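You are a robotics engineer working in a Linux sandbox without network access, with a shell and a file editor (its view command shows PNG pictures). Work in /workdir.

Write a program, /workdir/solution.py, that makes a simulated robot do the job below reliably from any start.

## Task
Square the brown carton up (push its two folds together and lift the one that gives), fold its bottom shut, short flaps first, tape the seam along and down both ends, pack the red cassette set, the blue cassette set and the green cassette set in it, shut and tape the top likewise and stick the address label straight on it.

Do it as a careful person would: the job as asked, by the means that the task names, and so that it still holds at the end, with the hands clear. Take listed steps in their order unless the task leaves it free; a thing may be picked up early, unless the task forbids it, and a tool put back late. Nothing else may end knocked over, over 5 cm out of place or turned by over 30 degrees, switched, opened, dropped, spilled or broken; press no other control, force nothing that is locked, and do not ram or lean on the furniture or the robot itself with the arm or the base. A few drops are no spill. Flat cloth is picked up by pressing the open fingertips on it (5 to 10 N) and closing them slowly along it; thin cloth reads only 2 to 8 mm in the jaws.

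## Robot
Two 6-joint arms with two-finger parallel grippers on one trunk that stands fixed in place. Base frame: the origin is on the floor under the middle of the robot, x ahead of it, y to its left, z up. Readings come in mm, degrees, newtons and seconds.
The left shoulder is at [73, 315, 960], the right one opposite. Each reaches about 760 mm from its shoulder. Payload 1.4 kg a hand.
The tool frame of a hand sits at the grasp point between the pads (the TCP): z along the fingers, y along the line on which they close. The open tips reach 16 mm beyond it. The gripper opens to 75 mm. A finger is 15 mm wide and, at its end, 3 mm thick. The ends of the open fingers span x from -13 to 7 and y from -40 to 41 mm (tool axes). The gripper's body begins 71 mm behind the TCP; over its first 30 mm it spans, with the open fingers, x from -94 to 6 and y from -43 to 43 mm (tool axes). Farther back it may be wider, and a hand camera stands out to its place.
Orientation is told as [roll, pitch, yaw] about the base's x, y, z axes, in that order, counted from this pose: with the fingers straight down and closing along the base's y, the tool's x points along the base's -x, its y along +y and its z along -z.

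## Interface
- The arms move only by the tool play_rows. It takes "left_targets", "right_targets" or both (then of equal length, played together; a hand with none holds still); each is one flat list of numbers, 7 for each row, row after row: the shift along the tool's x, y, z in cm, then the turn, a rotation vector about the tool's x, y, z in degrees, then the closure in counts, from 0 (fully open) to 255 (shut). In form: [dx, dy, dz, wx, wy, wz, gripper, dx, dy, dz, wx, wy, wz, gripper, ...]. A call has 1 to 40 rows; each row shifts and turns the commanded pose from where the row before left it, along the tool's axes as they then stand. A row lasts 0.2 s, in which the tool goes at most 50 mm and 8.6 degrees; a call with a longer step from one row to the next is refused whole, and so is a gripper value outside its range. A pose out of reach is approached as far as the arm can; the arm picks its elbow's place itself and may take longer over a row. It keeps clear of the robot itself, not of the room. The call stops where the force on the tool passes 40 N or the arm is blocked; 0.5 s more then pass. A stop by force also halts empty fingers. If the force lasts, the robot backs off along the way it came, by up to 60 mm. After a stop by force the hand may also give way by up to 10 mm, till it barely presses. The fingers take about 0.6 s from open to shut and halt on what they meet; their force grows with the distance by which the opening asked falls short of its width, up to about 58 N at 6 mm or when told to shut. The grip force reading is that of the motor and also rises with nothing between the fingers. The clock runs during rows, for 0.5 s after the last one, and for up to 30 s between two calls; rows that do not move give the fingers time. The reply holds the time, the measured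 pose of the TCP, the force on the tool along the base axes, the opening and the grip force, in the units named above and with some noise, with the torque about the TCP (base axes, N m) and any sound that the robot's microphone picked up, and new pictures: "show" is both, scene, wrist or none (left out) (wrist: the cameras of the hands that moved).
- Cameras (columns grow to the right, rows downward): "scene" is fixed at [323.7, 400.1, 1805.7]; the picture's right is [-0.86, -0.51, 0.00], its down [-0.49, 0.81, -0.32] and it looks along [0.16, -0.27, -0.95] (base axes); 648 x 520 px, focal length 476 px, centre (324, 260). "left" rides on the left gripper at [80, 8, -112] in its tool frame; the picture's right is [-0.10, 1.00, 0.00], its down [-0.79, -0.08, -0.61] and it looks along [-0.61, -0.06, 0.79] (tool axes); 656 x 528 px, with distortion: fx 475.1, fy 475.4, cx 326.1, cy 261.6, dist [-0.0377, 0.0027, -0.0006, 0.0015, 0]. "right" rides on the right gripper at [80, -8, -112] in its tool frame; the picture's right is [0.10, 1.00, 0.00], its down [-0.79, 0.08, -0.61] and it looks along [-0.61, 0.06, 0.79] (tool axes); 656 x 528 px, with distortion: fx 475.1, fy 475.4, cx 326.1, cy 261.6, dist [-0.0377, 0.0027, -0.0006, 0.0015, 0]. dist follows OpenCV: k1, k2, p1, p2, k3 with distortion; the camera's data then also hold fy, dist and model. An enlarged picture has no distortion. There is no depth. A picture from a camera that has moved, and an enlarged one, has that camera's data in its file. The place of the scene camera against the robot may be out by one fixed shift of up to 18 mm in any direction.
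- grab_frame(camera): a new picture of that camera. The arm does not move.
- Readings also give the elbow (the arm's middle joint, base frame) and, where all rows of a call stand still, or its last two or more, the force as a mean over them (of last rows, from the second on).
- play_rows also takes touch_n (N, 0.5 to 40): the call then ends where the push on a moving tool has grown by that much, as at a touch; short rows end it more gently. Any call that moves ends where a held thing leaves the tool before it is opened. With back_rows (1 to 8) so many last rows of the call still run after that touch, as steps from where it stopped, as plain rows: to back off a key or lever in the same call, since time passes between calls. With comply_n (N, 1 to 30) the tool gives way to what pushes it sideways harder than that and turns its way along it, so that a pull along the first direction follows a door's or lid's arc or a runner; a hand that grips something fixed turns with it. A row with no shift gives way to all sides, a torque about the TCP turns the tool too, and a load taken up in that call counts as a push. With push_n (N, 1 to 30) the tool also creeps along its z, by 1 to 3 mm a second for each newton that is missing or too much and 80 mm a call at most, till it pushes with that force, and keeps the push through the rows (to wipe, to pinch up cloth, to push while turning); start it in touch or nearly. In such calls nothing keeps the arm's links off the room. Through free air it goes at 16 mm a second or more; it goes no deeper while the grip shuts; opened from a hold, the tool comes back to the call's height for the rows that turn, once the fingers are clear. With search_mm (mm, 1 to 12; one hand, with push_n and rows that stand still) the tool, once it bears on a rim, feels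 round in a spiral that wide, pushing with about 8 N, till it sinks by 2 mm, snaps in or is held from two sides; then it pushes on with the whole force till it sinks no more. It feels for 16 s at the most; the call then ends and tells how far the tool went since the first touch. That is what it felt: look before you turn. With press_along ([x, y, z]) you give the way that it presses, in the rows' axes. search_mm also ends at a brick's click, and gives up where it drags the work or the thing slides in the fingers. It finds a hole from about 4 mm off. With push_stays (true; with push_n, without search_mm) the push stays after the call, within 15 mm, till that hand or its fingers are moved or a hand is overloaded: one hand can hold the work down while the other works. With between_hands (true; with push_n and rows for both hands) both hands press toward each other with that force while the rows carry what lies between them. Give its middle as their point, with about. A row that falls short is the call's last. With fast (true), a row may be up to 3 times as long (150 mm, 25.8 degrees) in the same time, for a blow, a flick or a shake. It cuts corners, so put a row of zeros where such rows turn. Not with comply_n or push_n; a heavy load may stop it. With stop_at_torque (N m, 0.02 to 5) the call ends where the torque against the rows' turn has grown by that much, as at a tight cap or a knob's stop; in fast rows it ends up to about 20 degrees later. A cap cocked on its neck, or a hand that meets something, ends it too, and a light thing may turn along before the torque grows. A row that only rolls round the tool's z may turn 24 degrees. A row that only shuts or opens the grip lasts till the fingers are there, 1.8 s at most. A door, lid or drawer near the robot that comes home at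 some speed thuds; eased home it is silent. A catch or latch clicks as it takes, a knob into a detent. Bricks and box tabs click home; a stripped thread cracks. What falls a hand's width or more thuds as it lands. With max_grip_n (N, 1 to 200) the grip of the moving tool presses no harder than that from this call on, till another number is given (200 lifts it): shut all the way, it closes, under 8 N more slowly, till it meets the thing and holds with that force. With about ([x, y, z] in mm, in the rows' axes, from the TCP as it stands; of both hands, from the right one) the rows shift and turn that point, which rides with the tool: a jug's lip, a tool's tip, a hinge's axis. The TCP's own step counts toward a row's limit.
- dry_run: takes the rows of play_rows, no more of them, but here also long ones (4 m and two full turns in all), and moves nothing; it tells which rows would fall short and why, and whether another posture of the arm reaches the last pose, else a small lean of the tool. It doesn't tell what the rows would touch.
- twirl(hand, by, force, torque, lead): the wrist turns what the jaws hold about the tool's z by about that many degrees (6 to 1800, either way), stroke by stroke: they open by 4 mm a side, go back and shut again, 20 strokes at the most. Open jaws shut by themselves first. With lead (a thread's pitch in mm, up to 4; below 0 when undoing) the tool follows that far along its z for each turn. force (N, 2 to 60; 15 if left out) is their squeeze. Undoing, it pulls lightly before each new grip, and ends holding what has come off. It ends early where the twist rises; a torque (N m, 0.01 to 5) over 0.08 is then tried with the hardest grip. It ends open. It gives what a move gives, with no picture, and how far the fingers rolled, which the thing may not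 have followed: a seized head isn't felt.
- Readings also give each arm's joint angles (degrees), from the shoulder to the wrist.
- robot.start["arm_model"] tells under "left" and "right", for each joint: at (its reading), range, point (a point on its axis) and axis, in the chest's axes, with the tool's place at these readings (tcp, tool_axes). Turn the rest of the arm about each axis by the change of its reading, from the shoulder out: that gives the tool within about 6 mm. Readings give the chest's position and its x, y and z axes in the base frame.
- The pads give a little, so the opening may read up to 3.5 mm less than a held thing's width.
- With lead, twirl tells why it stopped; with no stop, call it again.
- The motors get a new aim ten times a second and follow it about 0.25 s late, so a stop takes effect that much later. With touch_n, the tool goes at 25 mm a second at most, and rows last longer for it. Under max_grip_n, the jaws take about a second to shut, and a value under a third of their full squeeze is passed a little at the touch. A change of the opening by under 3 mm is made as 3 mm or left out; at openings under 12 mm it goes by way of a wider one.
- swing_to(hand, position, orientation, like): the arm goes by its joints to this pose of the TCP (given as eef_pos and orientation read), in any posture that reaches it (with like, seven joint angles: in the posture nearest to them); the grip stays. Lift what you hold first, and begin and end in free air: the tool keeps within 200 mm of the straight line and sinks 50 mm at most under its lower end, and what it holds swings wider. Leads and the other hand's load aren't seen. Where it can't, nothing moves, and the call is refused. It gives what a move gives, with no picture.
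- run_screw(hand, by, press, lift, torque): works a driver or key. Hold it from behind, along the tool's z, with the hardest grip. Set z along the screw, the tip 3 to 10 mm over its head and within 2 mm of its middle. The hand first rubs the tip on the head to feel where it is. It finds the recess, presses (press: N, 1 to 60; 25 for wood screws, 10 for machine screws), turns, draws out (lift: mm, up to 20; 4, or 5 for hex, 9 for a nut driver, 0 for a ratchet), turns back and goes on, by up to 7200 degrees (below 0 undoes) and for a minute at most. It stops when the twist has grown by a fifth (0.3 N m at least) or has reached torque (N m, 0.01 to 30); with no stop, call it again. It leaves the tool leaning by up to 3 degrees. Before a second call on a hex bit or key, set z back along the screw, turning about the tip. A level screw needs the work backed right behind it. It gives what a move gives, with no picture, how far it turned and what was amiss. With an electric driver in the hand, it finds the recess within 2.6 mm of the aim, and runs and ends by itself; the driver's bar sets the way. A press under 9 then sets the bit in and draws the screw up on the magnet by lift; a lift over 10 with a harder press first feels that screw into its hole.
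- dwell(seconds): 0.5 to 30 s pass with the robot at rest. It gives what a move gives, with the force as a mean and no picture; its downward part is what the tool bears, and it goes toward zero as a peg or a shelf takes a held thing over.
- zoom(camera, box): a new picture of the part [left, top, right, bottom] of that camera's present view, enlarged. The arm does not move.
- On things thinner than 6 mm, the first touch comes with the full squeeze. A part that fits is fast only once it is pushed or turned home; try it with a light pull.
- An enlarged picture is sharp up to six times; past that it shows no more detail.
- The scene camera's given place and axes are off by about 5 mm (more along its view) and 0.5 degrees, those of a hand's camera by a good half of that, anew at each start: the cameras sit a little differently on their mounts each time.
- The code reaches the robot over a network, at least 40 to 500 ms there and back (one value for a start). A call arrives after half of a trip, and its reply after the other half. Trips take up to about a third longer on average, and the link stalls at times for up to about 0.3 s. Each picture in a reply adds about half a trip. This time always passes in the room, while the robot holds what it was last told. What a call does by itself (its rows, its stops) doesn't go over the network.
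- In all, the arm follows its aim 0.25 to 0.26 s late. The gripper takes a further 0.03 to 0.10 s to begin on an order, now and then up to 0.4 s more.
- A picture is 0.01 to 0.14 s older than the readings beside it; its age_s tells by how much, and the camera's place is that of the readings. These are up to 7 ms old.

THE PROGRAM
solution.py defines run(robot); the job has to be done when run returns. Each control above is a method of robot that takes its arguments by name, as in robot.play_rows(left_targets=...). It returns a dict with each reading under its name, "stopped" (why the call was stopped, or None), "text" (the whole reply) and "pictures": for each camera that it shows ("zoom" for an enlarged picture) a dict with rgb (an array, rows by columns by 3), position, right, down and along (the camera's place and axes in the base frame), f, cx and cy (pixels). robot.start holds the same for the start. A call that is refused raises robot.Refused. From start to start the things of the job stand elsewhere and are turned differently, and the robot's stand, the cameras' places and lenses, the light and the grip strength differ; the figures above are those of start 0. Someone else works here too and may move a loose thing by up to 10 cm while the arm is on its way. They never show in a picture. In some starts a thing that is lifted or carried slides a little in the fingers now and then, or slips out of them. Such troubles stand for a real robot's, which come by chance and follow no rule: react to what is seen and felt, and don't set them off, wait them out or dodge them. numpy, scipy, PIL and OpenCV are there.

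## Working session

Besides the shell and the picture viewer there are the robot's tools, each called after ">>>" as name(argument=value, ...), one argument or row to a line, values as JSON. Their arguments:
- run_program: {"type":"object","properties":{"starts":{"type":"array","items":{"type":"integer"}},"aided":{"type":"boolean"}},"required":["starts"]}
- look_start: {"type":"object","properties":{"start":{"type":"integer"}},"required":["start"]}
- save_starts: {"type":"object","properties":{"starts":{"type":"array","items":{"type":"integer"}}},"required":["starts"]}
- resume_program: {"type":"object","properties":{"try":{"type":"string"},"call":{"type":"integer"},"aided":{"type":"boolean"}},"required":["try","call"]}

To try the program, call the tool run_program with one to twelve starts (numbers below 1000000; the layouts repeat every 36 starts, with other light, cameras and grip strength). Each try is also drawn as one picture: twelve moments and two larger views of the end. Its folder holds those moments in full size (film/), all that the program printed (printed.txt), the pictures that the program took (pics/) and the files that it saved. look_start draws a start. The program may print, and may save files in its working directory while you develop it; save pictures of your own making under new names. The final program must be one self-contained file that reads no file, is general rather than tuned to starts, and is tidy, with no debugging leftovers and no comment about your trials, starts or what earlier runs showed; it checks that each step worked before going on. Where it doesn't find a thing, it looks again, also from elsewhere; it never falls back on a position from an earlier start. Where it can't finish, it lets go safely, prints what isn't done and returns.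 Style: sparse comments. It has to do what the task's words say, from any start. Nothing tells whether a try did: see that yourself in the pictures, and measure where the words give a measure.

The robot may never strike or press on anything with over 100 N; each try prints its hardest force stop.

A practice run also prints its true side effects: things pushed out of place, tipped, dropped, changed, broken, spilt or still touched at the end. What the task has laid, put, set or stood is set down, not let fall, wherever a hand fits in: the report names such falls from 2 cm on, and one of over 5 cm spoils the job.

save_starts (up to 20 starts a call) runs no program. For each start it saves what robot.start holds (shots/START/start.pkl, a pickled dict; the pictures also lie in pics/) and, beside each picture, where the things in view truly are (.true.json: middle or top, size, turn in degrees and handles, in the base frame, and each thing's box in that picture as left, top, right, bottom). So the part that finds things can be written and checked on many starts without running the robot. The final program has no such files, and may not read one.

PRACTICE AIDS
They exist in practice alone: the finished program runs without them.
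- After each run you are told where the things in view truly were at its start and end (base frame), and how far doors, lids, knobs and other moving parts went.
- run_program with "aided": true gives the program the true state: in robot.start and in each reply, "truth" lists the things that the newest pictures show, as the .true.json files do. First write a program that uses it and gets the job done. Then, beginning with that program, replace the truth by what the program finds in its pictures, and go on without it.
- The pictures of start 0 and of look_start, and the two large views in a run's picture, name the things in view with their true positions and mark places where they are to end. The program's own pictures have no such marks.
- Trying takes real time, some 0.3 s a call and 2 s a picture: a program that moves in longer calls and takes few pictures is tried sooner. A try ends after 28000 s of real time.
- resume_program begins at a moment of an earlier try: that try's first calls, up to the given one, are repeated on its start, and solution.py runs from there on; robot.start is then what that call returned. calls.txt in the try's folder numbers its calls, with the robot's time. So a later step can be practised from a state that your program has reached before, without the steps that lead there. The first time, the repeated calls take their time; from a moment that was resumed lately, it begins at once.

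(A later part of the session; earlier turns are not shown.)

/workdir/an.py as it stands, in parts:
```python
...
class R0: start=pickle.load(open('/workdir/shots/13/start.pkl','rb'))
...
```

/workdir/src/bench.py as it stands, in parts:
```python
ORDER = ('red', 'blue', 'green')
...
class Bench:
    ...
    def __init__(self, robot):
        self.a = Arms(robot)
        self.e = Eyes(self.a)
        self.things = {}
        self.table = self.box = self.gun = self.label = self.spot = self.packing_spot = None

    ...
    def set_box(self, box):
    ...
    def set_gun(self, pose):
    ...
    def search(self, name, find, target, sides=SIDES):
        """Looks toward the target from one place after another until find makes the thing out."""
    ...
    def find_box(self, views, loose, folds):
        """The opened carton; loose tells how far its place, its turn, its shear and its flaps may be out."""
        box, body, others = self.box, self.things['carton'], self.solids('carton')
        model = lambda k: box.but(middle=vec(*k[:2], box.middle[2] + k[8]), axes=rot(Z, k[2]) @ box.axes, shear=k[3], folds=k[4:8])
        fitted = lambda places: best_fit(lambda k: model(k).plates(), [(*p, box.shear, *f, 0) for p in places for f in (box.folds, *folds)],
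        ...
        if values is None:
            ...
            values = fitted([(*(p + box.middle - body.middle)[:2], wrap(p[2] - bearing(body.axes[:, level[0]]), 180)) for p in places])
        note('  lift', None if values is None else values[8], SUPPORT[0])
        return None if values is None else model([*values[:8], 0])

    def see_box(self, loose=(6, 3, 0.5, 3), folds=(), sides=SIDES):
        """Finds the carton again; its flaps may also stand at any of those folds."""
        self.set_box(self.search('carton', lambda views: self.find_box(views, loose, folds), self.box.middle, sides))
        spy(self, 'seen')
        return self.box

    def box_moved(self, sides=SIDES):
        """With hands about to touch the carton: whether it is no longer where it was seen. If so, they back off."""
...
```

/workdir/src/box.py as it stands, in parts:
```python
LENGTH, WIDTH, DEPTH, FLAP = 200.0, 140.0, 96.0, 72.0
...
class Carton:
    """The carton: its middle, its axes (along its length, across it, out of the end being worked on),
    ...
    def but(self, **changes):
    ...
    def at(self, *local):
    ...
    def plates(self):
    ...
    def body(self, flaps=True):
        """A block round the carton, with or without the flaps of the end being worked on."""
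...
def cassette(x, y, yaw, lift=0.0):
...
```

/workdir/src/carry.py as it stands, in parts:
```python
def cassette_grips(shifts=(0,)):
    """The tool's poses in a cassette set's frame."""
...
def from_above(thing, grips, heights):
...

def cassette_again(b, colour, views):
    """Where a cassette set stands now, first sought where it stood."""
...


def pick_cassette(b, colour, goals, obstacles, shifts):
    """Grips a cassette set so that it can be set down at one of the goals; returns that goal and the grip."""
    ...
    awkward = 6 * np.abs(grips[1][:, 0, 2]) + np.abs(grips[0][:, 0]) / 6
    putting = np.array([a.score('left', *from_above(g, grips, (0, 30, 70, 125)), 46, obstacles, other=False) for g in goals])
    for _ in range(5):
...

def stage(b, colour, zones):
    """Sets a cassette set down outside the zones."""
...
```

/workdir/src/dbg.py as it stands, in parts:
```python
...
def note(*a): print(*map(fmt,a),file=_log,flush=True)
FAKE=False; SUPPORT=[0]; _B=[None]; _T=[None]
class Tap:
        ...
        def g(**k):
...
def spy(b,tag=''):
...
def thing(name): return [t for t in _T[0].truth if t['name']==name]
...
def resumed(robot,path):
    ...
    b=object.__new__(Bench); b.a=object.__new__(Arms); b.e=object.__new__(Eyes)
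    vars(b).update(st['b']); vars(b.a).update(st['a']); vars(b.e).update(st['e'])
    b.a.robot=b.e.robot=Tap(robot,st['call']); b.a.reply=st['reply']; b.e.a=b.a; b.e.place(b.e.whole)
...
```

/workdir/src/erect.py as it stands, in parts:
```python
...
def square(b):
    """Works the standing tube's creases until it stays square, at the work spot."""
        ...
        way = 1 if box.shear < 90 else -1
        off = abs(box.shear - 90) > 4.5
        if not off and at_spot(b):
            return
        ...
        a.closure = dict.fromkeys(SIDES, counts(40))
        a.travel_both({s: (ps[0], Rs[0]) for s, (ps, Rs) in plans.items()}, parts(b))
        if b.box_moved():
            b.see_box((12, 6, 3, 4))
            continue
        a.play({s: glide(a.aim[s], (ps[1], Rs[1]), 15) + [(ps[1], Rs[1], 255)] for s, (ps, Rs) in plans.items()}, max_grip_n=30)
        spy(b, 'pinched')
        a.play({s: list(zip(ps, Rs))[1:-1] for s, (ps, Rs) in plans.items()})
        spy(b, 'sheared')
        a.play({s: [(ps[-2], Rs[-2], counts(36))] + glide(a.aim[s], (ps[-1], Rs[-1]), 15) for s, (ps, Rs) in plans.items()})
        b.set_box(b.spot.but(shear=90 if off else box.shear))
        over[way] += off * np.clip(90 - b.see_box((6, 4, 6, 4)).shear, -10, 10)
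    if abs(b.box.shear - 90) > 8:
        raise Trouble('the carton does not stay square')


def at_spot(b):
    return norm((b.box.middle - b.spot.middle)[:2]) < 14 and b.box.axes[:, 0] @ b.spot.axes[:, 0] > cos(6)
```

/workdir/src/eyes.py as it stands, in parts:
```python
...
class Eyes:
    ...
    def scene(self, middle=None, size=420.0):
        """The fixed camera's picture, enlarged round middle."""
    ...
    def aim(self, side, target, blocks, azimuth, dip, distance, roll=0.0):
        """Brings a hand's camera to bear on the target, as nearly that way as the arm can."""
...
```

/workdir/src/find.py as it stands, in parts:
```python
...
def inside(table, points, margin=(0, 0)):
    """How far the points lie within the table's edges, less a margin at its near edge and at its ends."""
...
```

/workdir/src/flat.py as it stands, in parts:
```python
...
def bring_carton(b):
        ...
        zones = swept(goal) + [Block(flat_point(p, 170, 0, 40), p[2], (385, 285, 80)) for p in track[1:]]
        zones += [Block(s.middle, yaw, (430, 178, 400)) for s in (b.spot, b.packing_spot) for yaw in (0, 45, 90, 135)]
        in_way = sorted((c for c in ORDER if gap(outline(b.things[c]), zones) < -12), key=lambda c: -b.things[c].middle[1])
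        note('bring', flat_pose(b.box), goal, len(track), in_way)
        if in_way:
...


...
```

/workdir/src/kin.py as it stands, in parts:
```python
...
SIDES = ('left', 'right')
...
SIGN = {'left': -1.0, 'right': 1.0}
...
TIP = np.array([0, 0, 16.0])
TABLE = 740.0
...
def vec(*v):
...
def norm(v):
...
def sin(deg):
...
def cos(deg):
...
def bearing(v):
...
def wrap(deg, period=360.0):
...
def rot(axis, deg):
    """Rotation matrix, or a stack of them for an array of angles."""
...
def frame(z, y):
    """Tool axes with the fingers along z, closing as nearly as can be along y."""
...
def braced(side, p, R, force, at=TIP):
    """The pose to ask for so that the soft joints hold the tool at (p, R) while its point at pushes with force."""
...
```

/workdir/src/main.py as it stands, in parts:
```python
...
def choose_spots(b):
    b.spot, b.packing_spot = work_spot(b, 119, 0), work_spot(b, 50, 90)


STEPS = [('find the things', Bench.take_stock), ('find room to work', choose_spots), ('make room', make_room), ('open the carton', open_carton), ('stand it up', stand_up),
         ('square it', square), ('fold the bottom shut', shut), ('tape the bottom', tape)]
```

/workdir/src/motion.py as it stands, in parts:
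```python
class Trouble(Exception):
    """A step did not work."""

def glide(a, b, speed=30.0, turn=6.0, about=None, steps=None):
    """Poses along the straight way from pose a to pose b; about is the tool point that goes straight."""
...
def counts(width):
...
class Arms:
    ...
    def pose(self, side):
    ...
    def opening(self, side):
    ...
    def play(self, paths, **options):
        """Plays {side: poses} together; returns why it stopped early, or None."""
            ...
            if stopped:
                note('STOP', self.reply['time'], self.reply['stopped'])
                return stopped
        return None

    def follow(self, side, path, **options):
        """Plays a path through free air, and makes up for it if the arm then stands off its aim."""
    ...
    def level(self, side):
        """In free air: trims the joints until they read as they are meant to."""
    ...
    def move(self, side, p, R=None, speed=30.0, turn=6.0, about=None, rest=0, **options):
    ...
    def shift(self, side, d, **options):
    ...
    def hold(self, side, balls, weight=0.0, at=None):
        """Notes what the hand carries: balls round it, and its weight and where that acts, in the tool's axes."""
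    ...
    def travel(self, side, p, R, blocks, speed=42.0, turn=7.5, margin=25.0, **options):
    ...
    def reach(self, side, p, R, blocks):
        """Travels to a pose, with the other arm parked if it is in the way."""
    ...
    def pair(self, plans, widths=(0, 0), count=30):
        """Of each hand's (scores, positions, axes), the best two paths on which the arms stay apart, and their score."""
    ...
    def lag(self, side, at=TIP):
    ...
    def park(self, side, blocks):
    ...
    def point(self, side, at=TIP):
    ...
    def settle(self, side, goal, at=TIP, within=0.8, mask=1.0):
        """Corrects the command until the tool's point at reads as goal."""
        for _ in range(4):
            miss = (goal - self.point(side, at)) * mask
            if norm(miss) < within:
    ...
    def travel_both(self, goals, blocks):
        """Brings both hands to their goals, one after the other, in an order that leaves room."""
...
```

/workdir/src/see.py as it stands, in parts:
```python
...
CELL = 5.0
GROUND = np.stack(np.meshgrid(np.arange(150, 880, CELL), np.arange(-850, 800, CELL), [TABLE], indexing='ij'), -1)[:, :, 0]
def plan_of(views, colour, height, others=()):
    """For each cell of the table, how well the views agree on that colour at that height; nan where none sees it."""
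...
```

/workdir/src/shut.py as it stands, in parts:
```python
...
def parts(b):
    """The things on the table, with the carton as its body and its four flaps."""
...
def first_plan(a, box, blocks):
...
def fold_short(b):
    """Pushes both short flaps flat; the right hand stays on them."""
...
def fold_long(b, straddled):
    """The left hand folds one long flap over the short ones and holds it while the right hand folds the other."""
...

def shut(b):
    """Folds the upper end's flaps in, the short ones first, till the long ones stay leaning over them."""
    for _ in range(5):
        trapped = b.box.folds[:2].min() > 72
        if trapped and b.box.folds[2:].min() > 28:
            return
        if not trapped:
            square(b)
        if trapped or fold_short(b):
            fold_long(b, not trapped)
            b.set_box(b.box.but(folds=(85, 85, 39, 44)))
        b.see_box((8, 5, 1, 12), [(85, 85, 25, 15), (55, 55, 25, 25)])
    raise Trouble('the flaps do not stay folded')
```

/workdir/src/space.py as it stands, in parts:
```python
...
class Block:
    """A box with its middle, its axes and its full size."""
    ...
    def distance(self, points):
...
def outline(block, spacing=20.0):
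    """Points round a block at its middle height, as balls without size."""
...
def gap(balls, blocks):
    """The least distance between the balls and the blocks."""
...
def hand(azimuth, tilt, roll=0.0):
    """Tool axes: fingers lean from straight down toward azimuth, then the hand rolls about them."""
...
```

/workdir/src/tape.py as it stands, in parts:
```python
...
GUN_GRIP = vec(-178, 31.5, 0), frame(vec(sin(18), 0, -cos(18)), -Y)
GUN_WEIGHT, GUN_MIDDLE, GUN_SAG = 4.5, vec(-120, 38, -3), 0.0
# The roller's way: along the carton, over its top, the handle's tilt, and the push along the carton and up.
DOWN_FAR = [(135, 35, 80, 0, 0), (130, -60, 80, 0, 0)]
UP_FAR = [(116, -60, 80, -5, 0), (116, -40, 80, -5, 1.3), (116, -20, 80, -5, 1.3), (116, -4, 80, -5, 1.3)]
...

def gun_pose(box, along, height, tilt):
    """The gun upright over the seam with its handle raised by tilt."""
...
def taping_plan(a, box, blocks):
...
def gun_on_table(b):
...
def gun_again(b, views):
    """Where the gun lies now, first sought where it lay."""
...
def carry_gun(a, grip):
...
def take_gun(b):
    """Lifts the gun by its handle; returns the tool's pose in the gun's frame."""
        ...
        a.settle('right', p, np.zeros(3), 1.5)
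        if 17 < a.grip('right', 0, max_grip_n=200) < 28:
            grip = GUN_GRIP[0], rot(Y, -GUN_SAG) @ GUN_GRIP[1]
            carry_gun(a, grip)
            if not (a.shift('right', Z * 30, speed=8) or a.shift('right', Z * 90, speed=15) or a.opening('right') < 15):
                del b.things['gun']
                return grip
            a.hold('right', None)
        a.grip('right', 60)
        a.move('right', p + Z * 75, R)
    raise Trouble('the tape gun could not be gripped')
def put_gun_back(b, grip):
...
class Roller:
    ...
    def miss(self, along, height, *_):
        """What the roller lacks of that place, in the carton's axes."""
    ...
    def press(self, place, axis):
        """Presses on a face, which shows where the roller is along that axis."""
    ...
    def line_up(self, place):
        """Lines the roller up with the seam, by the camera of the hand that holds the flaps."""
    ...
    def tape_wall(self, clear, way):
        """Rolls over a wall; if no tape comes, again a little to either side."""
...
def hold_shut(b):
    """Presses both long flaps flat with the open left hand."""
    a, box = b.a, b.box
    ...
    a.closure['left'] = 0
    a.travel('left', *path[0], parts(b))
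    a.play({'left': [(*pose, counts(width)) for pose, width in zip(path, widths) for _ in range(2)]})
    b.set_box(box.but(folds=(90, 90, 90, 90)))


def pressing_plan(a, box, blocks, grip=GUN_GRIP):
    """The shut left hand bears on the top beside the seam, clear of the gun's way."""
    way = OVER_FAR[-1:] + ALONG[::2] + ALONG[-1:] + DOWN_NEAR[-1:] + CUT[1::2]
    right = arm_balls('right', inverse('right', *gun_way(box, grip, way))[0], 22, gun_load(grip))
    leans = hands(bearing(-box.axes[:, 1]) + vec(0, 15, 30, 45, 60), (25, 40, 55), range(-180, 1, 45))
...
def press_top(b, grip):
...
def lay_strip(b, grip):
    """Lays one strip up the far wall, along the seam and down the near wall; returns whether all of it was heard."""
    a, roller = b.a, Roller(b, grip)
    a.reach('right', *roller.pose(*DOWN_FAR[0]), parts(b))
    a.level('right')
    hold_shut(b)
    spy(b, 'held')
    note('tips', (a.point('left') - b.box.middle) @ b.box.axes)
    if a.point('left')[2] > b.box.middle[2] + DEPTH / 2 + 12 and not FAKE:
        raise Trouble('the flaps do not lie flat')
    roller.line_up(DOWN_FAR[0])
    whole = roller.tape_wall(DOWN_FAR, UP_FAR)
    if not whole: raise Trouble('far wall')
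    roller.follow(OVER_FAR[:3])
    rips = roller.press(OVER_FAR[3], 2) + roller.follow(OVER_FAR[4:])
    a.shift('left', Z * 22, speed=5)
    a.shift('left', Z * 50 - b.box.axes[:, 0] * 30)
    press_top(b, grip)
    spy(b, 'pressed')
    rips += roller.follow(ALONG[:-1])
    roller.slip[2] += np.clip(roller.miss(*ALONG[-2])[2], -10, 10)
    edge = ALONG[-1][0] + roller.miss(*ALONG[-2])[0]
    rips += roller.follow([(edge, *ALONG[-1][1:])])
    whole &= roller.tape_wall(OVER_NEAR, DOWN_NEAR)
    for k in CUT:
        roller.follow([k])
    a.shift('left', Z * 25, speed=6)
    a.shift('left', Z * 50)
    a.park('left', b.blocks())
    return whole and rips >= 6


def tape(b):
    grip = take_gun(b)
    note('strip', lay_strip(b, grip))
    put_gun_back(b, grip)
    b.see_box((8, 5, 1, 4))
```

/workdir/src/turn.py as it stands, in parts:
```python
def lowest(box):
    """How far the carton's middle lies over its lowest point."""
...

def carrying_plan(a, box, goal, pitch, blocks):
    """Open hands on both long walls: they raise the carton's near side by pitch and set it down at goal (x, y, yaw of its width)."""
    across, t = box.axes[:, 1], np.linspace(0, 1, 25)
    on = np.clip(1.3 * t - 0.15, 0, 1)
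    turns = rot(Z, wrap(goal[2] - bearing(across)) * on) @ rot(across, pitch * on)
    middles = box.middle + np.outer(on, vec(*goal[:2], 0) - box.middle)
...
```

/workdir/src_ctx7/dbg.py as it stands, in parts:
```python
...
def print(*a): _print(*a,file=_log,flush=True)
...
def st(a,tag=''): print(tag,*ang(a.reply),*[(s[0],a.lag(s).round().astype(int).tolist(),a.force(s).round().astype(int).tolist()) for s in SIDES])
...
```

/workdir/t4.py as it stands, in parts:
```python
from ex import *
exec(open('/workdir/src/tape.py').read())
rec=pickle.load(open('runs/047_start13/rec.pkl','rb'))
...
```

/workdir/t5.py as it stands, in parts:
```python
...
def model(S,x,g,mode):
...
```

```bash
cd /workdir && python3 - <<'EOF'
s=open('src/motion.py').read()
s=s.replace('''def glide(a, b''','''class Slipped(Trouble):
    """A held thing has left the fingers."""


def glide(a, b''',1)
s=s.replace('''                note('STOP', self.reply['time'], self.reply['stopped'])
''','''                note('STOP', self.reply['time'], self.reply['stopped'])
                if 'left the tool' in stopped:
                    raise Slipped('a thing keeps slipping out of the fingers')
''')
open('src/motion.py','w').write(s)

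s=open('src/bench.py').read()
s=s.replace("""        note('  lift', None if values is None else values[8], SUPPORT[0])
        return None if values is None else model([*values[:8], 0])
""","""        note('  lift', None if values is None else values[8], SUPPORT[0])
        return None if values is None else model(values)
""").replace("""        self.set_box(self.search('carton', lambda views: self.find_box(views, loose, folds), self.box.middle, sides))
""","""        box = self.search('carton', lambda views: self.find_box(views, loose, folds), self.box.middle, sides)
        lift = Z * (box.middle - self.box.middle)
        self.e.shift(-0.6 * lift, [self.e.whole])
        self.set_box(box.but(middle=box.middle - lift))
""").replace("self.spot = self.packing_spot = None","self.spot = self.top_spot = None")
open('src/bench.py','w').write(s)
s=open('src/flat.py').read()
s=s.replace("b.packing_spot","b.top_spot")
open('src/flat.py','w').write(s)

s=open('src/shut.py').read()
i=s.index('def shut(b)')
s=s[:i]+'''def shut(b):
    """Folds the upper end's flaps in, the short ones first, till the long ones stay leaning over them."""
    for _ in range(6):
        if b.box.folds[2:].min() > 28:
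            return
        trapped = b.box.folds[2:].max() > 25
        if not trapped:
            square(b)
        elif min(first_plan(b.a, b.box, b.blocks('carton'))[0], 1) < 0:
            bring_box(b, b.spot)
        if trapped or fold_short(b):
            fold_long(b, not trapped)
            b.set_box(b.box.but(folds=(85, 85, 39, 44)))
        b.see_box((8, 5, 1, 12), [(85, 85, 25, 15), (55, 55, 10, 10)])
    raise Trouble('the flaps do not stay folded')
'''
open('src/shut.py','w').write(s)

s=open('src/erect.py').read()
s=s.replace('''def at_spot(b):
    return norm((b.box.middle - b.spot.middle)[:2]) < 14 and b.box.axes[:, 0] @ b.spot.axes[:, 0] > cos(6)''','''def at_spot(box, spot):
    return norm((box.middle - spot.middle)[:2]) < 14 and box.axes[:, 0] @ spot.axes[:, 0] > cos(6)''')
s=s.replace("off = abs(box.shear - 90) > 4.5\n        if not off and at_spot(b):","off = abs(box.shear - 90) > 4.5 and box.under.max() < 45\n        if not off and at_spot(box, b.spot):")
s=s.replace("b.set_box(b.spot.but(shear=90 if off else box.shear))","b.set_box(box.but(middle=b.spot.middle, axes=b.spot.axes, shear=90 if off else box.shear))")
open('src/erect.py','w').write(s)

s=open('src/tape.py').read()
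i=s.index('DOWN_FAR ='); j=s.index('def gun_pose')
s=s[:i]+'''DOWN_FAR = [(135, 35, 80, 0, 0), (130, -50, 80, 0, 0)]
UP_FAR = [(116, -50, 80, -5, 0), (116, -36, 80, -5, 1.3), (116, -20, 80, -5, 1.3), (116, -4, 80, -5, 1.3)]
OVER_FAR = [(120, -2, 80, 0, 0), (118, 19, 78, 0, 0), (98, 19, 75, 0, 0), (98, 12, 75, 0, -6), (72, 12, 72, -1.5, -6)]
ALONG = [(x, 12, tilt, -1.5, -6) for x, tilt in ((50, 62), (20, 55), (-10, 50), (-40, 45), (-70, 38), (-97, 35))]
OVER_NEAR = [(-104, 16, 35, 0, 0), (-128, 15, 35, 0, 0), (-128, -17, 32, 0, 0)]
DOWN_NEAR = [(-116, -17, 32, 5, 0), (-116, -32, 32, 5, -1.3), (-116, -46, 32, 5, -1.3)]
CUT = [(-122, -46, 32, 0, 0), (-124, -46, 50, 0, 0), (-140, -25, 50, 0, 0), (-140, 90, 55, 0, 0)]


'''+s[j:]
i=s.index("        if 17 < a.grip('right', 0, max_grip_n=200) < 28:"); j=s.index("        a.grip('right', 60)\n        a.move('right', p + Z * 75, R)")
s=s[:i]+'''        if 17 < a.grip('right', 0, max_grip_n=200) < 28:
            grip = GUN_GRIP
            carry_gun(a, grip)
            del b.things['gun']
            a.play({'right': glide((p, R), (p + Z * 30, R), 8) + glide((p + Z * 30, R), (p + Z * 60, R), 15)})
            return grip
'''+s[j:]
s=s.replace("GUN_WEIGHT, GUN_MIDDLE, GUN_SAG = 4.5, vec(-120, 38, -3), 0.0","GUN_WEIGHT, GUN_MIDDLE = 4.5, vec(-120, 38, -3)")
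i=s.index("    a.reach('right', *roller.pose(*DOWN_FAR[0]), parts(b))")
s=s[:i]+'''    a.reach('right', *roller.pose(*DOWN_FAR[0]), parts(b))
    a.level('right')
    if not hold_shut(b):
        return False
    roller.line_up(DOWN_FAR[0])
    if not roller.tape_wall(DOWN_FAR, UP_FAR):
        roller.follow(DOWN_FAR[::-1])
        return False
    roller.follow(OVER_FAR[:3])
    rips = roller.press(OVER_FAR[3], 2) + roller.follow(OVER_FAR[4:])
    lift_off(a, 'left', b.box)
    press_top(b, grip)
    spy(b, 'pressed')
    rips += roller.follow(ALONG[:-1])
    roller.slip[2] += np.clip(roller.miss(*ALONG[-2])[2], -10, 10)
    edge = ALONG[-1][0] + roller.miss(*ALONG[-2])[0]
    rips += roller.follow([(edge, *ALONG[-1][1:])])
    roller.slip[0] -= 9
    whole = roller.tape_wall(OVER_NEAR, DOWN_NEAR)
    roller.follow(CUT)
    return whole and rips >= 6


def lift_off(a, side, box):
    """Takes a hand that presses on the carton's top off it."""
    p, R = a.pose(side)
    if p[2] < box.middle[2] + DEPTH / 2 + 45:
        a.move(side, p + Z * 3, R, speed=5)
        a.shift(side, Z * 45 - R[:, 2] * 25)


def tape(b):
    """Tapes the upper end's seam and puts the gun back."""
    a, whole = b.a, False
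    for _ in range(4):
        if taping_plan(a, b.box, b.blocks('carton'))[0] < 0:
            bring_box(b, b.spot)
        try:
            grip = take_gun(b)
            whole = lay_strip(b, grip)
            note('strip', whole)
            lift_off(a, 'left', b.box)
            a.park('left', b.blocks())
            put_gun_back(b, grip)
        except Slipped:
            a.hold('right', None)
            a.shift('right', Z * 60)
            lift_off(a, 'left', b.box)
            b.set_gun(b.search('tape gun', lambda views: gun_again(b, views), gun_on_table(b)[0]))
        b.see_box((8, 5, 1, 0.1 if whole else 10), [] if whole else [(85, 85, 45, 45)])
        if whole:
            return
    raise Trouble('the seam does not get taped')
'''
s=s.replace('''    a.travel('left', *path[0], parts(b))
    a.play({'left': [(*pose, counts(width)) for pose, width in zip(path, widths) for _ in range(2)]})
    b.set_box(box.but(folds=(90, 90, 90, 90)))
''','''    a.travel('left', *path[0], parts(b))
    if b.box_moved(['left']):
        return False
    a.play({'left': [(*pose, counts(width)) for pose, width in zip(path, widths) for _ in range(2)]})
    spy(b, 'held')
    note('tips', (a.point('left') - box.middle) @ box.axes)
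    b.set_box(box.but(folds=(90, 90, 90, 90)))
    return a.point('left')[2] < box.middle[2] + DEPTH / 2 + 12
''').replace('''"""Presses both long flaps flat with the open left hand."""''','''"""Presses both long flaps down with the open left hand; returns whether they lie flat."""''')
open('src/tape.py','w').write(s)

s=open('src/carry.py').read()
s=s.replace("putting = np.array([a.score('left', *from_above(g, grips, (0, 30, 70, 125)), 46, obstacles, other=False) for g in goals])",
 "putting = np.array([putting_scores(a, g, grips, obstacles) for g in goals])")
s=s.replace('''def cassette_again''','''def putting_scores(a, goal, grips, obstacles):
    return a.score('left', *from_above(goal, grips, (0, 25, 50, 100, 180)), 46, obstacles, other=False)


def cassette_again''')
i=s.index("    for _ in range(4):\n        goal, grip = pick_cassette")
s=s[:i]+"    move_cassette(b, colour, places[:12] + places[12::5][:20], b.blocks(colour))\n"
s=s.replace('''def stage(b''','''def move_cassette(b, colour, goals, obstacles, shifts=(0,), hover=30.0):
    """Carries a cassette set to one of the goals and sets it down there."""
    a = b.a
    for _ in range(4):
        goal, grip = pick_cassette(b, colour, goals, obstacles, shifts)
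        p, R = goal.middle + goal.axes @ grip[0], goal.axes @ grip[1]
        try:
            a.shift('left', Z * 30)
            a.travel('left', p + Z * hover, R, b.blocks(colour), margin=14)
            if hover > 60:
                a.level('left')
            a.play({'left': glide(a.aim['left'], (p + Z * 12, R), 16) + glide((p + Z * 12, R), (p - Z * 2, R), 4)})
            note('put', a.lag('left'), a.opening('left'))
            b.things[colour] = goal
        except Slipped:
            b.things[colour] = cassette(*a.point('left')[:2], bearing(a.pose('left')[1][:, 0]))
        a.hold('left', None)
        a.grip('left', 47)
        a.move('left', vec(*a.aim['left'][0][:2], p[2] + max(hover - 30, 70)), speed=20)
        if b.things[colour] is goal:
            return
        b.things[colour] = cassette(*b.search(f'{colour} cassette set', lambda v: cassette_again(b, colour, v), b.things[colour].middle, ['left'])[:3])
    raise Trouble(f'the {colour} cassette set keeps slipping')


def stage(b''')
open('src/carry.py','w').write(s)

s=open('src/turn.py').read()
s=s.replace("""def carrying_plan(a, box, goal, pitch, blocks):
    \"\"\"Open hands on both long walls: they raise the carton's near side by pitch and set it down at goal (x, y, yaw of its width).\"\"\"""","""def carrying_plan(a, box, goal, pitch, blocks):
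    \"\"\"Open hands on both long walls raise the carton's near side by pitch and set it down at goal (x, y, yaw).\"\"\"""")
s=s.replace("wrap(goal[2] - bearing(across))","wrap(goal[2] + 90 - bearing(across))")
s+='''

def carry_box(b, plan, squeeze):
    """Carries the carton between both hands as planned and finds it again."""
    a, (score, plans, turns, end) = b.a, plan
    note('carry', score, b.box.middle, end.middle, [Rs[0][:, 2] for _, Rs in plans.values()])
    inward = {s: turns @ b.box.axes[:, 1] * SIGN[s] for s in SIDES}
    a.closure = dict.fromkeys(SIDES, counts(50))
    a.travel_both({s: (ps[0] - inward[s][0] * 30, Rs[0]) for s, (ps, Rs) in plans.items()}, b.blocks())
    if b.box_moved():
        b.see_box((12, 6, 0.5, 2))
        return False
    paths = {s: [braced(s, p, R, n * squeeze) for p, R, n in zip(ps, Rs, inward[s])] for s, (ps, Rs) in plans.items()}
    a.play({s: glide(a.aim[s], (ps[0], Rs[0]), 10) + glide((ps[0], Rs[0]), paths[s][0], steps=5) for s, (ps, Rs) in plans.items()})
    note('span', (a.point('left') - b.box.middle) @ b.box.axes, (a.point('right') - b.box.middle) @ b.box.axes)
    spy(b, 'squeezed')
    a.play({s: path[:13] for s, path in paths.items()})
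    spy(b, 'half')
    a.play({s: path[13:] + [(path[-1][0] - Z * 3, path[-1][1])] * 2 for s, path in paths.items()})
    spy(b, 'carried')
    a.play({s: glide(a.aim[s], (ps[-1], Rs[-1]), steps=4) + glide((ps[-1], Rs[-1]), (ps[-1] - inward[s][-1] * 30, Rs[-1]), 10)
            for s, (ps, Rs) in plans.items()})
    b.set_box(end)
    b.see_box((10, 5, 0.5, 3))
    return True


def bring_box(b, spot):
    """Moves the standing carton to the spot."""
    for _ in range(4):
        if at_spot(b.box, spot):
            return
        goal = *spot.middle[:2], bearing(spot.axes[:, 0])
        carry_box(b, carrying_plan(b.a, b.box, goal, 0, b.blocks('carton')), 8 if b.packed else 4)


def best_carry(b, goals, pitch, suits):
    """The plan to the first of the goals that the arms manage well and that suits what follows, else the best."""
    blocks, best = b.blocks('carton'), (-np.inf, None)
    for goal in goals:
        plan = carrying_plan(b.a, b.box, goal, pitch, blocks)
        rim = outline(Block((*goal[:2], TABLE + 30), goal[2], np.abs(rot(Z, -goal[2]) @ plan[3].axes) @ (LENGTH, WIDTH, DEPTH)))
        score = min(plan[0], inside(b.table, rim).min(), gap(rim, blocks[1:]) - 30)
        if score > best[0]:
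            best = max(best, (min(score, suits(plan[3])), plan), key=lambda option: option[0])
        if best[0] > 4:
            break
    note('best', best[0])
    return best[1]


def turn_over(b):
    """Turns the carton onto its taped bottom in two quarter turns."""
    a, box = b.a, b.box
    b.set_box(Carton(box.middle, box.axes * (-1, 1, -1), 180 - box.shear, box.under[[1, 0, 2, 3]], box.folds[[1, 0, 2, 3]]))
    goals = sorted(itertools.product(range(400, 501, 20), range(-30, 91, 30), (0, -10, 10)), key=lambda g: norm(vec(g[0] - 440, g[1] - 30, 4 * g[2])))
    for _ in range(5):
        if b.box.axes[2, 2] > 0.5:
            return
        last = b.box.axes[2, 2] > -0.5
        carry_box(b, best_carry(b, goals, 90, lambda end: packing_score(a, end, b.blocks('carton', *ORDER)) + 2 if last else 9), 4)
    raise Trouble('the carton does not get turned over')
'''
open('src/turn.py','w').write(s)

open('src/pack.py','w').write('''SLOTS, SHIFTS = (51, 0, -51), (-28, -18, 18, 28)


def slots(box, along):
    """A cassette set standing across the carton, either way round."""
    return [cassette(*box.at(along, 0, 0)[:2], bearing(box.axes[:, 0]) + turn, 5) for turn in (90, -90)]


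def packing_score(a, box, blocks):
    grips = cassette_grips(SHIFTS)
    return min(putting_scores(a, slots(box, along)[0], grips, blocks + box.plates()).max() for along in SLOTS)


def in_box(b, colour, views):
    """How many square millimetres of that colour the views show inside the carton."""
    within_walls = b.box.body(False).distance(GROUND + Z * 50) < -6
    return max(np.nansum(plan_of([view], colour, 76, b.box.plates())[within_walls]) * CELL ** 2 for view in views)


def pack(b):
    a = b.a
    for colour, along in zip(ORDER, SLOTS):
        a.park('right', b.blocks())
        move_cassette(b, colour, slots(b.box, along), b.blocks('carton', *ORDER) + b.box.plates(), SHIFTS, 185)
        del b.things[colour]
        b.packed.append(colour)
        b.see_box((6, 3, 0.5, 3))
        area = in_box(b, colour, [b.e.scene(b.box.middle), b.e.hand('left')])
        note('packed', colour, area, [(t['centre'], t['yaw'], t['tilt']) for t in thing('cassette set')])
        if area < 1000 and not FAKE:
            raise Trouble(f'the {colour} cassette set is not in the carton')
''')
s=open('src/bench.py').read()
s=s.replace("        self.things = {}\n","        self.things, self.packed = {}, []\n")
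open('src/bench.py','w').write(s)
s=open('src/dbg.py').read()
s=s.replace("    vars(b).update(st['b']);","    b.packed=[]; b.top_spot=st['b'].get('packing_spot'); vars(b).update(st['b']);")
open('src/dbg.py','w').write(s)
s=open('src/main.py').read()
s=s.replace("b.spot, b.packing_spot =","b.spot, b.top_spot =").replace("('tape the bottom', tape)]","""('tape the bottom', tape),
         ('turn it over', turn_over), ('pack it', pack), ('fold the top shut', shut_top), ('tape the top', tape)]""").replace('''STEPS =''','''def shut_top(b):
    b.spot = b.top_spot
    bring_box(b, b.spot)
    shut(b)


STEPS =''')
open('src/main.py','w').write(s)
EOF
./mk3.sh 11 063 4 && OMP_NUM_THREADS=1 timeout 500 python3 fake.py 13 | grep -v "slip \[" | tail -50 | cut -c1-200
```

```text
resume /workdir/runs/063_start13/ck_4.pkl 259
resync right [ 2.9  1.8 -0.9  0.5  3.5  1.6]
  lift 0.0 100.0
>> 8 turn it over
best 9
carry 12.1 [460. -60. 859.] [440.  30. 843.] ([ 0.25 -0.96 -0.14] [ 0.85  0.42 -0.32])
moved? [0. 0. 0. 0.] 100.0 500.0
span [ 5.2 67.5  2.3] [  4.3 -69.5  -7.6]
  lift 0.0 100.0
best 4.5
carry 13.0 [440.  30. 843.] [400.   30.  789.2] ([ 0.32 -0.87 -0.38] [ 0.61  0.71 -0.35])
resync left [-0.2 -0.8 -0.5  1.6  0.  -0.8]
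moved? [0. 0. 0. 0.] 100.0 500.0
span [ 4.4 70.6  3.9] [  3.2 -72.5   4.6]
  lift 0.0 100.0
>> 9 pack it
pick red 0 [28.  0. 26.] [-0.21  0.   -0.98] 13.1 2.5
!!REACH  follow travel move_cassette pack run one left (0.8 14 [454.  66. 993.] [ 32.  46.  37.  87.  83. -46.])
!!REACH  level move_cassette pack run one <module> left (0.6 0 [453.  66. 992.] [ 32.  46.  37.  87.  83. -46.])
!!REACH  level move_cassette pack run one <module> left (0.6 0 [453.  66. 992.] [ 32.  46.  37.  87.  83. -46.])
put [-0.01 -0.01  0.02] 36
  lift 0.0 100.0
packed red 0.0 (((334.0 405.0 776.0) -81.0 0) ((352.0 530.0 776.0) -180.0 0) ((479.0 456.0 776.0) -90.0 0))
pick blue 0 [18.  0. 26.] [-0.21  0.   -0.98] 15.0 5.2
put [ 0.01 -0.03  0.04] 36
  lift 0.0 100.0
packed blue 0.0 (((334.0 405.0 776.0) -81.0 0) ((352.0 530.0 776.0) -180.0 0) ((479.0 456.0 776.0) -90.0 0))
pick green 0 [18.  0. 26.] [-0.21  0.   -0.98] 7.4 3.4
put [ 0.03 -0.05  0.05] 36
  lift 0.0 100.0
packed green 0.0 (((334.0 405.0 776.0) -81.0 0) ((352.0 530.0 776.0) -180.0 0) ((479.0 456.0 776.0) -90.0 0))
>> 10 fold the top shut
carry 2.0 [400.   30.  789.2] [ 440.  -120.   789.2] ([ 0.72 -0.46 -0.53] [-0.32  0.82 -0.47])
File "/workdir/solution.py", line 2348, in run
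    note('>>',i,name); step(b); save(b,i)
                       ~~~~^^^
  File "/workdir/solution.py", line 2257, in shut_top
    bring_box(b, b.spot)
    ~~~~~~~~~^^^^^^^^^^^
  File "/workdir/solution.py", line 2166, in bring_box
    carry_box(b, carrying_plan(b.a, b.box, goal, 0, b.blocks('carton')), 8 if b.packed else 4)
    ~~~~~~~~~^^^^^^^^^^^^^^^^^^^^^^^^^^^^^^^^^^^^^^^^^^^^^^^^^^^^^^^^^^^^^^^^^^^^^^^^^^^^^^^^^
  File "/workdir/solution.py", line 2141, in carry_box
    a.travel_both({s: (ps[0] - inward[s][0] * 30, Rs[0]) for s, (ps, Rs) in plans.items()}, b.blocks())
    ~~~~~~~~~~~~~^^^^^^^^^^^^^^^^^^^^^^^^^^^^^^^^^^^^^^^^^^^^^^^^^^^^^^^^^^^^^^^^^^^^^^^^^^^^^^^^^^^^^^
  File "/workdir/solution.py", line 997, in travel_both
    raise Trouble('the arms cannot both get to their places')
Trouble: the arms cannot both get to their places


13 Trouble('the arms cannot both get to their places') 46s cpu 662s sim 3 !!
```

```bash
cd /workdir && python3 - <<'EOF'
s=open('src/turn.py').read()
i=s.index('def carrying_plan'); j=s.index('def carry_box')
s=s[:i]+'''def carrying_plan(a, box, goal, pitch, blocks):
    """Open hands on both long walls raise the carton's near side by pitch and set it down at goal (x, y, yaw).

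    Returns the score, each hand's path, the carton's turns along it and the carton at its end."""
    across, t = box.axes[:, 1], np.r_[0, np.linspace(0, 1, 25), 1]
    on, checked = np.clip(1.3 * t - 0.15, 0, 1), np.r_[0, 1:26:4, 26]
    turns = rot(Z, wrap(goal[2] + 90 - bearing(across)) * on) @ rot(across, pitch * on)
    middles = box.middle + np.outer(on, vec(*goal[:2], 0) - box.middle)
    middles[:, 2] = TABLE + vec(*(lowest(box.but(axes=R @ box.axes)) for R in turns)) + np.minimum(16, 110 * np.minimum(t, 1 - t))
    slabs = Block(middles[checked, None], turns[checked] @ box.axes, (LENGTH + 8, WIDTH + 8, 250))
    ahead, spans, plans = np.cross(across, Z), WIDTH / 2 + np.r_[32, np.full(25, 7), 32], {}
    lean, rise, flip = np.array(list(itertools.product(range(35, 66, 10), range(-20, 91, 10), (1, -1))), float).T[..., None]
    for side in SIDES:
        inward = across * SIGN[side]
        fingers = inward * sin(lean) + cos(lean) * (ahead * sin(rise) - Z * cos(rise))
        grips = np.array([frame(z, y) for z, y in zip(fingers, flip * (ahead * cos(rise) + Z * sin(rise)))])
        Rs = turns @ grips[:, None]
        ps = middles - turns @ inward * spans[:, None] - Rs @ TIP
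        plans[side] = a.score(side, ps[:, checked], Rs[:, checked], 50, blocks, [slabs], other=False), ps, Rs
    return *a.pair(plans, (50, 50), 15), turns, box.but(middle=middles[-1], axes=turns[-1] @ box.axes)


'''+s[j:]
i=s.index("    a.travel_both({s: (ps[0] - inward"); j=s.index("    b.set_box(end)")
s=s[:i]+'''    a.travel_both({s: (ps[0], Rs[0]) for s, (ps, Rs) in plans.items()}, parts(b))
    if b.box_moved():
        b.see_box((12, 6, 0.5, 2))
        return
    free = {s: list(zip(*plan)) for s, plan in plans.items()}
    held = {s: [braced(s, *pose, n * squeeze) for pose, n in zip(free[s], inward[s])][1:-1] for s in SIDES}
    a.play({s: glide(*free[s][:2], steps=3) + glide(free[s][1], held[s][0], steps=5) for s in SIDES})
    note('span', (a.point('left') - b.box.middle) @ b.box.axes, (a.point('right') - b.box.middle) @ b.box.axes)
    spy(b, 'squeezed')
    a.play({s: path[:13] for s, path in held.items()})
    spy(b, 'half')
    a.play({s: path[13:] + [(path[-1][0] - Z * 3, path[-1][1])] * 2 for s, path in held.items()})
    spy(b, 'carried')
    a.play({s: glide(a.aim[s], free[s][-2], steps=4) + glide(*free[s][-2:], steps=3) for s in SIDES})
'''+s[j:]
s=s.replace("    b.see_box((10, 5, 0.5, 3))\n    return True\n","    b.see_box((10, 5, 0.5, 3))\n")
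open('src/turn.py','w').write(s)
s=open('src/carry.py').read()
s=s.replace("(0, 25, 50, 100, 180)","(0, 25, 50, 100, 178)")
open('src/carry.py','w').write(s)
s=open('src/pack.py').read()
s=s.replace("SHIFTS, 185)","SHIFTS, 178)")
open('src/pack.py','w').write(s)
EOF
./mk3.sh 11 063 4; cat > /tmp/r4.py <<'EOF'
import sys,time; sys.path.insert(0,'/workdir')
from an import *
b=resumed(R0,'/workdir/runs/068_start13/ck_7.pkl'); a=b.a
print(b.table,b.top_spot.middle,bearing(b.top_spot.axes[:,0]))
bl=b.blocks('carton',*ORDER)
lyg=Carton((440,30,843),rot(Y,-90),90,(0,0,0,0),(90,)*4)
t=time.time()
for yaw in (-20,0,20):
  print('yaw',yaw)
  for x in (400,430,460):
    row=[]
    for y in (0,40,80,120,160):
        pl=carrying_plan(a,lyg,(x,y,yaw),90,bl); row.append('%5.1f %5.1f %5.1f |'%(pl[0],packing_score(a,pl[3],bl),carrying_plan(a,pl[3],(440,-120,bearing(b.top_spot.axes[:,0])),0,bl)[0]))
    print(x,*row)
print(time.time()-t)
EOF
OMP_NUM_THREADS=1 python3 /tmp/r4.py
```

```text
resume /workdir/runs/063_start13/ck_4.pkl 259
(np.float64(222.5), np.float64(635.0), np.float64(-790.0)) [ 440. -120.  790.] -55.0
yaw -20
400   3.7  -6.3  10.4 |   3.7  -2.9  10.4 |   0.8  -1.3  10.4 |   0.8  -0.0  10.4 |  -2.3   2.0  10.4 |
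430  -3.3  -8.1  10.4 |  -6.5 -10.7  10.4 |  -6.8  -2.5  10.4 |  -8.7  -0.9  10.4 | -11.0  -1.2  10.4 |
460 -10.6 -20.3  10.4 | -12.6 -13.9  10.4 | -13.9 -12.5  10.4 | -16.6 -14.5  10.4 | -17.9 -16.0  10.4 |
yaw 0
400  10.4   0.9   0.3 |  11.0   0.9   0.3 |  11.0   3.4   0.3 |  11.0   3.4   7.1 |   9.0   3.4  10.4 |
430  11.0  -1.6   5.1 |  11.0   0.9   5.4 |  11.0   0.9   8.0 |   8.5   0.9  10.4 |   3.7   1.9  10.4 |
460  11.6  -1.1  10.4 |  10.4  -6.3  10.4 |   6.8  -1.5  10.4 |   3.7  -0.1  10.4 |   3.7  -0.3  10.4 |
yaw 20
400   3.0   3.0  -3.0 |   3.0   3.4  -3.0 |   3.0   3.4  -3.0 |   3.0   3.4  -3.0 |   3.0   3.4  -1.8 |
430  -3.4   0.9  -3.0 |  -4.3   0.9  -3.0 |  -4.3   3.4  -0.6 |  -0.8   3.4  -3.0 |  -2.0   3.4  -1.7 |
460  -9.4   0.1  -2.1 |  -8.4   0.9   0.3 |  -6.6   0.9   0.3 |  -6.7   0.9   0.3 |  -7.7   2.1   0.3 |
23.393298387527466
```

```bash
cd /workdir && python3 - <<'EOF'
s=open('src/turn.py').read()
s=s.replace("score = min(plan[0], inside(b.table, rim).min(), gap(rim, blocks[1:]) - 30)","score = min(plan[0], inside(b.table, rim).min() + 35, gap(rim, blocks[1:]) - 30)")
s=s.replace('''        goal = *spot.middle[:2], bearing(spot.axes[:, 0])
        carry_box(b, carrying_plan(b.a, b.box, goal, 0, b.blocks('carton')), 8 if b.packed else 4)
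''','''        carry_box(b, carrying_plan(b.a, b.box, place_of(spot), 0, b.blocks('carton')), 8 if b.packed else 4)
''').replace('''def bring_box''','''def place_of(box):
    return vec(*box.middle[:2], bearing(box.axes[:, 0]))


def bring_box''')
i=s.index("    goals = sorted(itertools.product(range(400, 501")
s=s[:i]+'''    blocks = b.blocks('carton', *ORDER)
    packable = lambda end: min(packing_score(a, end, blocks) + 2, carrying_plan(a, end, place_of(b.top_spot), 0, blocks)[0])
    for _ in range(5):
        if b.box.axes[2, 2] > 0.5:
            return
        best, suits = (PACKING_PLACE, packable) if b.box.axes[2, 2] > -0.5 else ((450, 40, 0), lambda end: 9)
        goals = np.add(best, sorted(itertools.product((0, -15, 15, 30), (0, -30, 30, -60), (0, -8, 8)), key=lambda d: norm(d * vec(1, 0.7, 3))))
        carry_box(b, best_carry(b, goals, 90, suits), 4)
    raise Trouble('the carton does not get turned over')
'''
s="PACKING_PLACE = 415, 115, 0\n\n\n"+s
open('src/turn.py','w').write(s)
s=open('src/flat.py').read()
s=s.replace("""for yaw in (0, 45, 90, 135)]
""","""for yaw in (0, 45, 90, 135)]
        zones.append(Block((*PACKING_PLACE[:2], TABLE), 0, (270, 360, 400)))
""")
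open('src/flat.py','w').write(s)
EOF
./mk3.sh 11 063 4 && OMP_NUM_THREADS=1 timeout 500 python3 fake.py 13 | grep -v "slip \[\|lift 0.0\|moved?" | tail -42 | cut -c1-200
```

```text
resume /workdir/runs/063_start13/ck_4.pkl 259
press 9.5 [-25.1  65.9  62.3] [[ 0.38 -0.66  0.64] [-0.87 -0.5  -0.  ] [ 0.32 -0.56 -0.77]]
strip True
resync right [ 0.4  2.9 -8.1  0.6 -3.5 -0.1]
resync right [ 2.9  1.8 -0.9  0.5  3.5  1.6]
>> 8 turn it over
best 8.4
carry 8.4 [460. -60. 859.] [435.  40. 843.] ([ 0.25 -0.96 -0.14] [ 0.86  0.35 -0.37])
span [ 5.2 67.5  2.3] [  4.4 -68.3  -7.6]
best 5.4
carry 6.3 [435.  40. 843.] [415.  115.  789.2] ([ 0.5  -0.82 -0.29] [ 0.27  0.91 -0.32])
resync left [-0.3 -1.2 -0.2  1.7 -0.2 -0.8]
span [ 3.2 69.6  4.9] [  4.7 -71.4   3.7]
>> 9 pack it
pick red 0 [28.  0. 26.] [-0.21  0.   -0.98] 13.1 3.4
put [ 0.02 -0.01  0.03] 36
packed red 0.0 (((334.0 405.0 776.0) -81.0 0) ((352.0 530.0 776.0) -180.0 0) ((479.0 456.0 776.0) -90.0 0))
pick blue 0 [18.  0. 26.] [-0.21  0.   -0.98] 15.0 5.2
put [ 0.04 -0.03  0.04] 36
packed blue 0.0 (((334.0 405.0 776.0) -81.0 0) ((352.0 530.0 776.0) -180.0 0) ((479.0 456.0 776.0) -90.0 0))
pick green 0 [18.  0. 26.] [-0.21  0.   -0.98] 7.4 3.4
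put [ 0.07 -0.05  0.05] 36
packed green 0.0 (((334.0 405.0 776.0) -81.0 0) ((352.0 530.0 776.0) -180.0 0) ((479.0 456.0 776.0) -90.0 0))
>> 10 fold the top shut
carry 9.5 [415.  115.  789.2] [ 440.  -120.   789.2] ([ 0.71 -0.57 -0.41] [-0.1   0.82 -0.56])
span [-10.7  65.5   5. ] [  1.7 -63.1  12.2]
straddle 8.7 [[-0.59 -0.   -0.81] [ 0.    1.   -0.  ] [ 0.81 -0.   -0.59]]
right [ -0.3 -27.4  38.9] left [-72.9  -1.4  27.1]
first -1.4 [-75.  72. 104.] [[-0.34  0.   -0.94] [ 0.    1.    0.  ] [ 0.94 -0.   -0.34]]
!!REACH  fold_long shut shut_top run one <module> left (-0.2 3 [412. -46. 849.] [ 57.  51. 132. -88. 113. -73.])
second 15.0 [[-0.   -0.87 -0.5 ] [-1.    0.    0.  ] [-0.    0.5  -0.87]]
     left moved [  5.1 -11.8  -1.2] right off [ 0.2 22.4  9.7] F [-0.01  0.08 -0.25] [ 1.1 -0.3  0.9]
     left moved [ 1.6  1.6 13.2] right off [0.  9.5 2.4] F [-0.01  0.08 -0.25] [ 1.1 -0.3  0.9]
     left moved [ 0.4  5.6 13.8] right off [-0.1 -1.1 -2.6] F [-0.01  0.08 -0.25] [ 1.1 -0.3  0.9]
     left moved [-0.8  9.6 14.5] right off [ -0.1 -10.8  -6.5] F [-0.01  0.08 -0.25] [ 1.1 -0.3  0.9]
>> 11 tape the top
gun [ 524.  -459.   -99.7] [ 524.  -459.   -99.7]
hold 15.0 [[-0.82 -0.   -0.57] [ 0.    1.    0.  ] [ 0.57  0.   -0.82]]
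tips [-48.2  -2.8  29.4]
press 6.0 [-27.3  64.3  62.3] [[ 0.54 -0.54  0.64] [-0.71 -0.71  0.  ] [ 0.45 -0.45 -0.77]]
strip True

13 ok 15s cpu 820s sim 1 !!
```

>>> resume_program(
  try="063_start13",
  call=259,
  aided=true,
)

```text
start 13: the program ran to its end; ended at 681 s after 210 calls; force stops 0; side effects: none; picture: runs/069_start13/film.png
truly, at the start (base frame, mm): brown carton middle [487.0, 71.0, 742.0], turned -88.0 degrees; cassette set middle [334.0, 405.0, 776.0], turned -81.0 degrees; brown carton inside top [444.0, 70.0, 813.0], turned -88.0 degrees; cassette set middle [346.0, 212.0, 776.0], turned 174.0 degrees; cassette set middle [508.0, 344.0, 776.0], turned -116.0 degrees; address label middle [305.0, -424.0, 815.0], turned -71.0 degrees; brown carton back bottom flap middle [408.0, -72.0, 751.0], turned to 0.0 degrees (shut 90.0, open 0.0); brown carton front bottom flap middle [403.0, 68.0, 742.0], turned to 0.0 degrees (shut 90.0, open 0.0); brown carton left bottom flap middle [406.0, 98.0, 748.0], turned to 0.0 degrees (shut 90.0, open 0.0); brown carton back wall middle [492.0, -68.0, 751.0], turned to 178.0 degrees (shut 90.0, open 0.0); brown carton left wall middle [485.0, 102.0, 748.0], turned to 2.0 degrees (shut 90.0, open 0.0); brown carton back top flap middle [576.0, -65.0, 751.0], turned to 0.0 degrees (shut 90.0, open 0.0); brown carton front top flap middle [570.0, 75.0, 742.0], turned to 0.0 degrees (shut 90.0, open 0.0); brown carton left top flap middle [565.0, 105.0, 748.0], turned to 0.0 degrees (shut 90.0, open 0.0); label feeder middle [330.0, -416.0, 777.0], turned -71.0 degrees
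truly, at the end (base frame, mm): brown carton middle [438.0, -111.0, 859.0], turned -34.0 degrees; cassette set middle [334.0, 405.0, 776.0], turned -81.0 degrees; brown carton inside top [478.0, -51.0, 901.0], turned -34.0 degrees; cassette set middle [352.0, 530.0, 776.0], turned -180.0 degrees; cassette set middle [479.0, 456.0, 776.0], turned -90.0 degrees; address label middle [305.0, -424.0, 815.0], turned -71.0 degrees; brown carton front bottom flap middle [458.0, -81.0, 907.0], turned to 90.4 degrees (shut 90.0, open 0.0); brown carton left bottom flap middle [423.0, -15.0, 903.0], turned to 90.0 degrees (shut 90.0, open 0.0); brown carton right bottom flap middle [534.0, -88.0, 903.0], turned to 90.0 degrees (shut 90.0, open 0.0); brown carton back bottom flap middle [499.0, -22.0, 907.0], turned to 90.3 degrees (shut 90.0, open 0.0); brown carton left wall middle [394.0, 5.0, 859.0], turned to 89.4 degrees (shut 90.0, open 0.0); brown carton right wall middle [563.0, -108.0, 859.0], turned to 89.4 degrees (shut 90.0, open 0.0); brown carton back wall middle [519.0, 8.0, 859.0], turned to 90.6 degrees (shut 90.0, open 0.0); brown carton left top flap middle [395.0, 5.0, 779.0], turned to 1.2 degrees (shut 90.0, open 0.0); brown carton front top flap middle [438.0, -110.0, 775.0], turned to 0.7 degrees (shut 90.0, open 0.0); brown carton back top flap middle [517.0, 5.0, 775.0], turned to 4.6 degrees (shut 90.0, open 0.0)
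truly, parts that move: brown carton back bottom flap turns from 90 (shut) to 0 (open) degrees: 0 at the start, -12.5 to 90.3 on the way, 90.3 at the end; brown carton front bottom flap turns from 90 (shut) to 0 (open) degrees: 0 at the start, 0 to 90.4 on the way, 90.4 at the end; brown carton left bottom flap turns from 90 (shut) to 0 (open) degrees: 0 at the start, 0 to 102.2 on the way, 90 at the end; brown carton back wall turns from 90 (shut) to 0 (open) degrees: 178 at the start, 88 to 178 on the way, 90.6 at the end; brown carton left wall turns from 90 (shut) to 0 (open) degrees: 2 at the start, 2 to 92 on the way, 89.4 at the end; brown carton back top flap turns from 90 (shut) to 0 (open) degrees: 0 at the start, 0 to 19.5 on the way, 4.6 at the end; brown carton front top flap turns from 90 (shut) to 0 (open) degrees: 0 at the start, -6.1 to 3.7 on the way, 0.7 at the end; brown carton left top flap turns from 90 (shut) to 0 (open) degrees: 0 at the start, -0.1 to 2.7 on the way, 1.2 at the end
```

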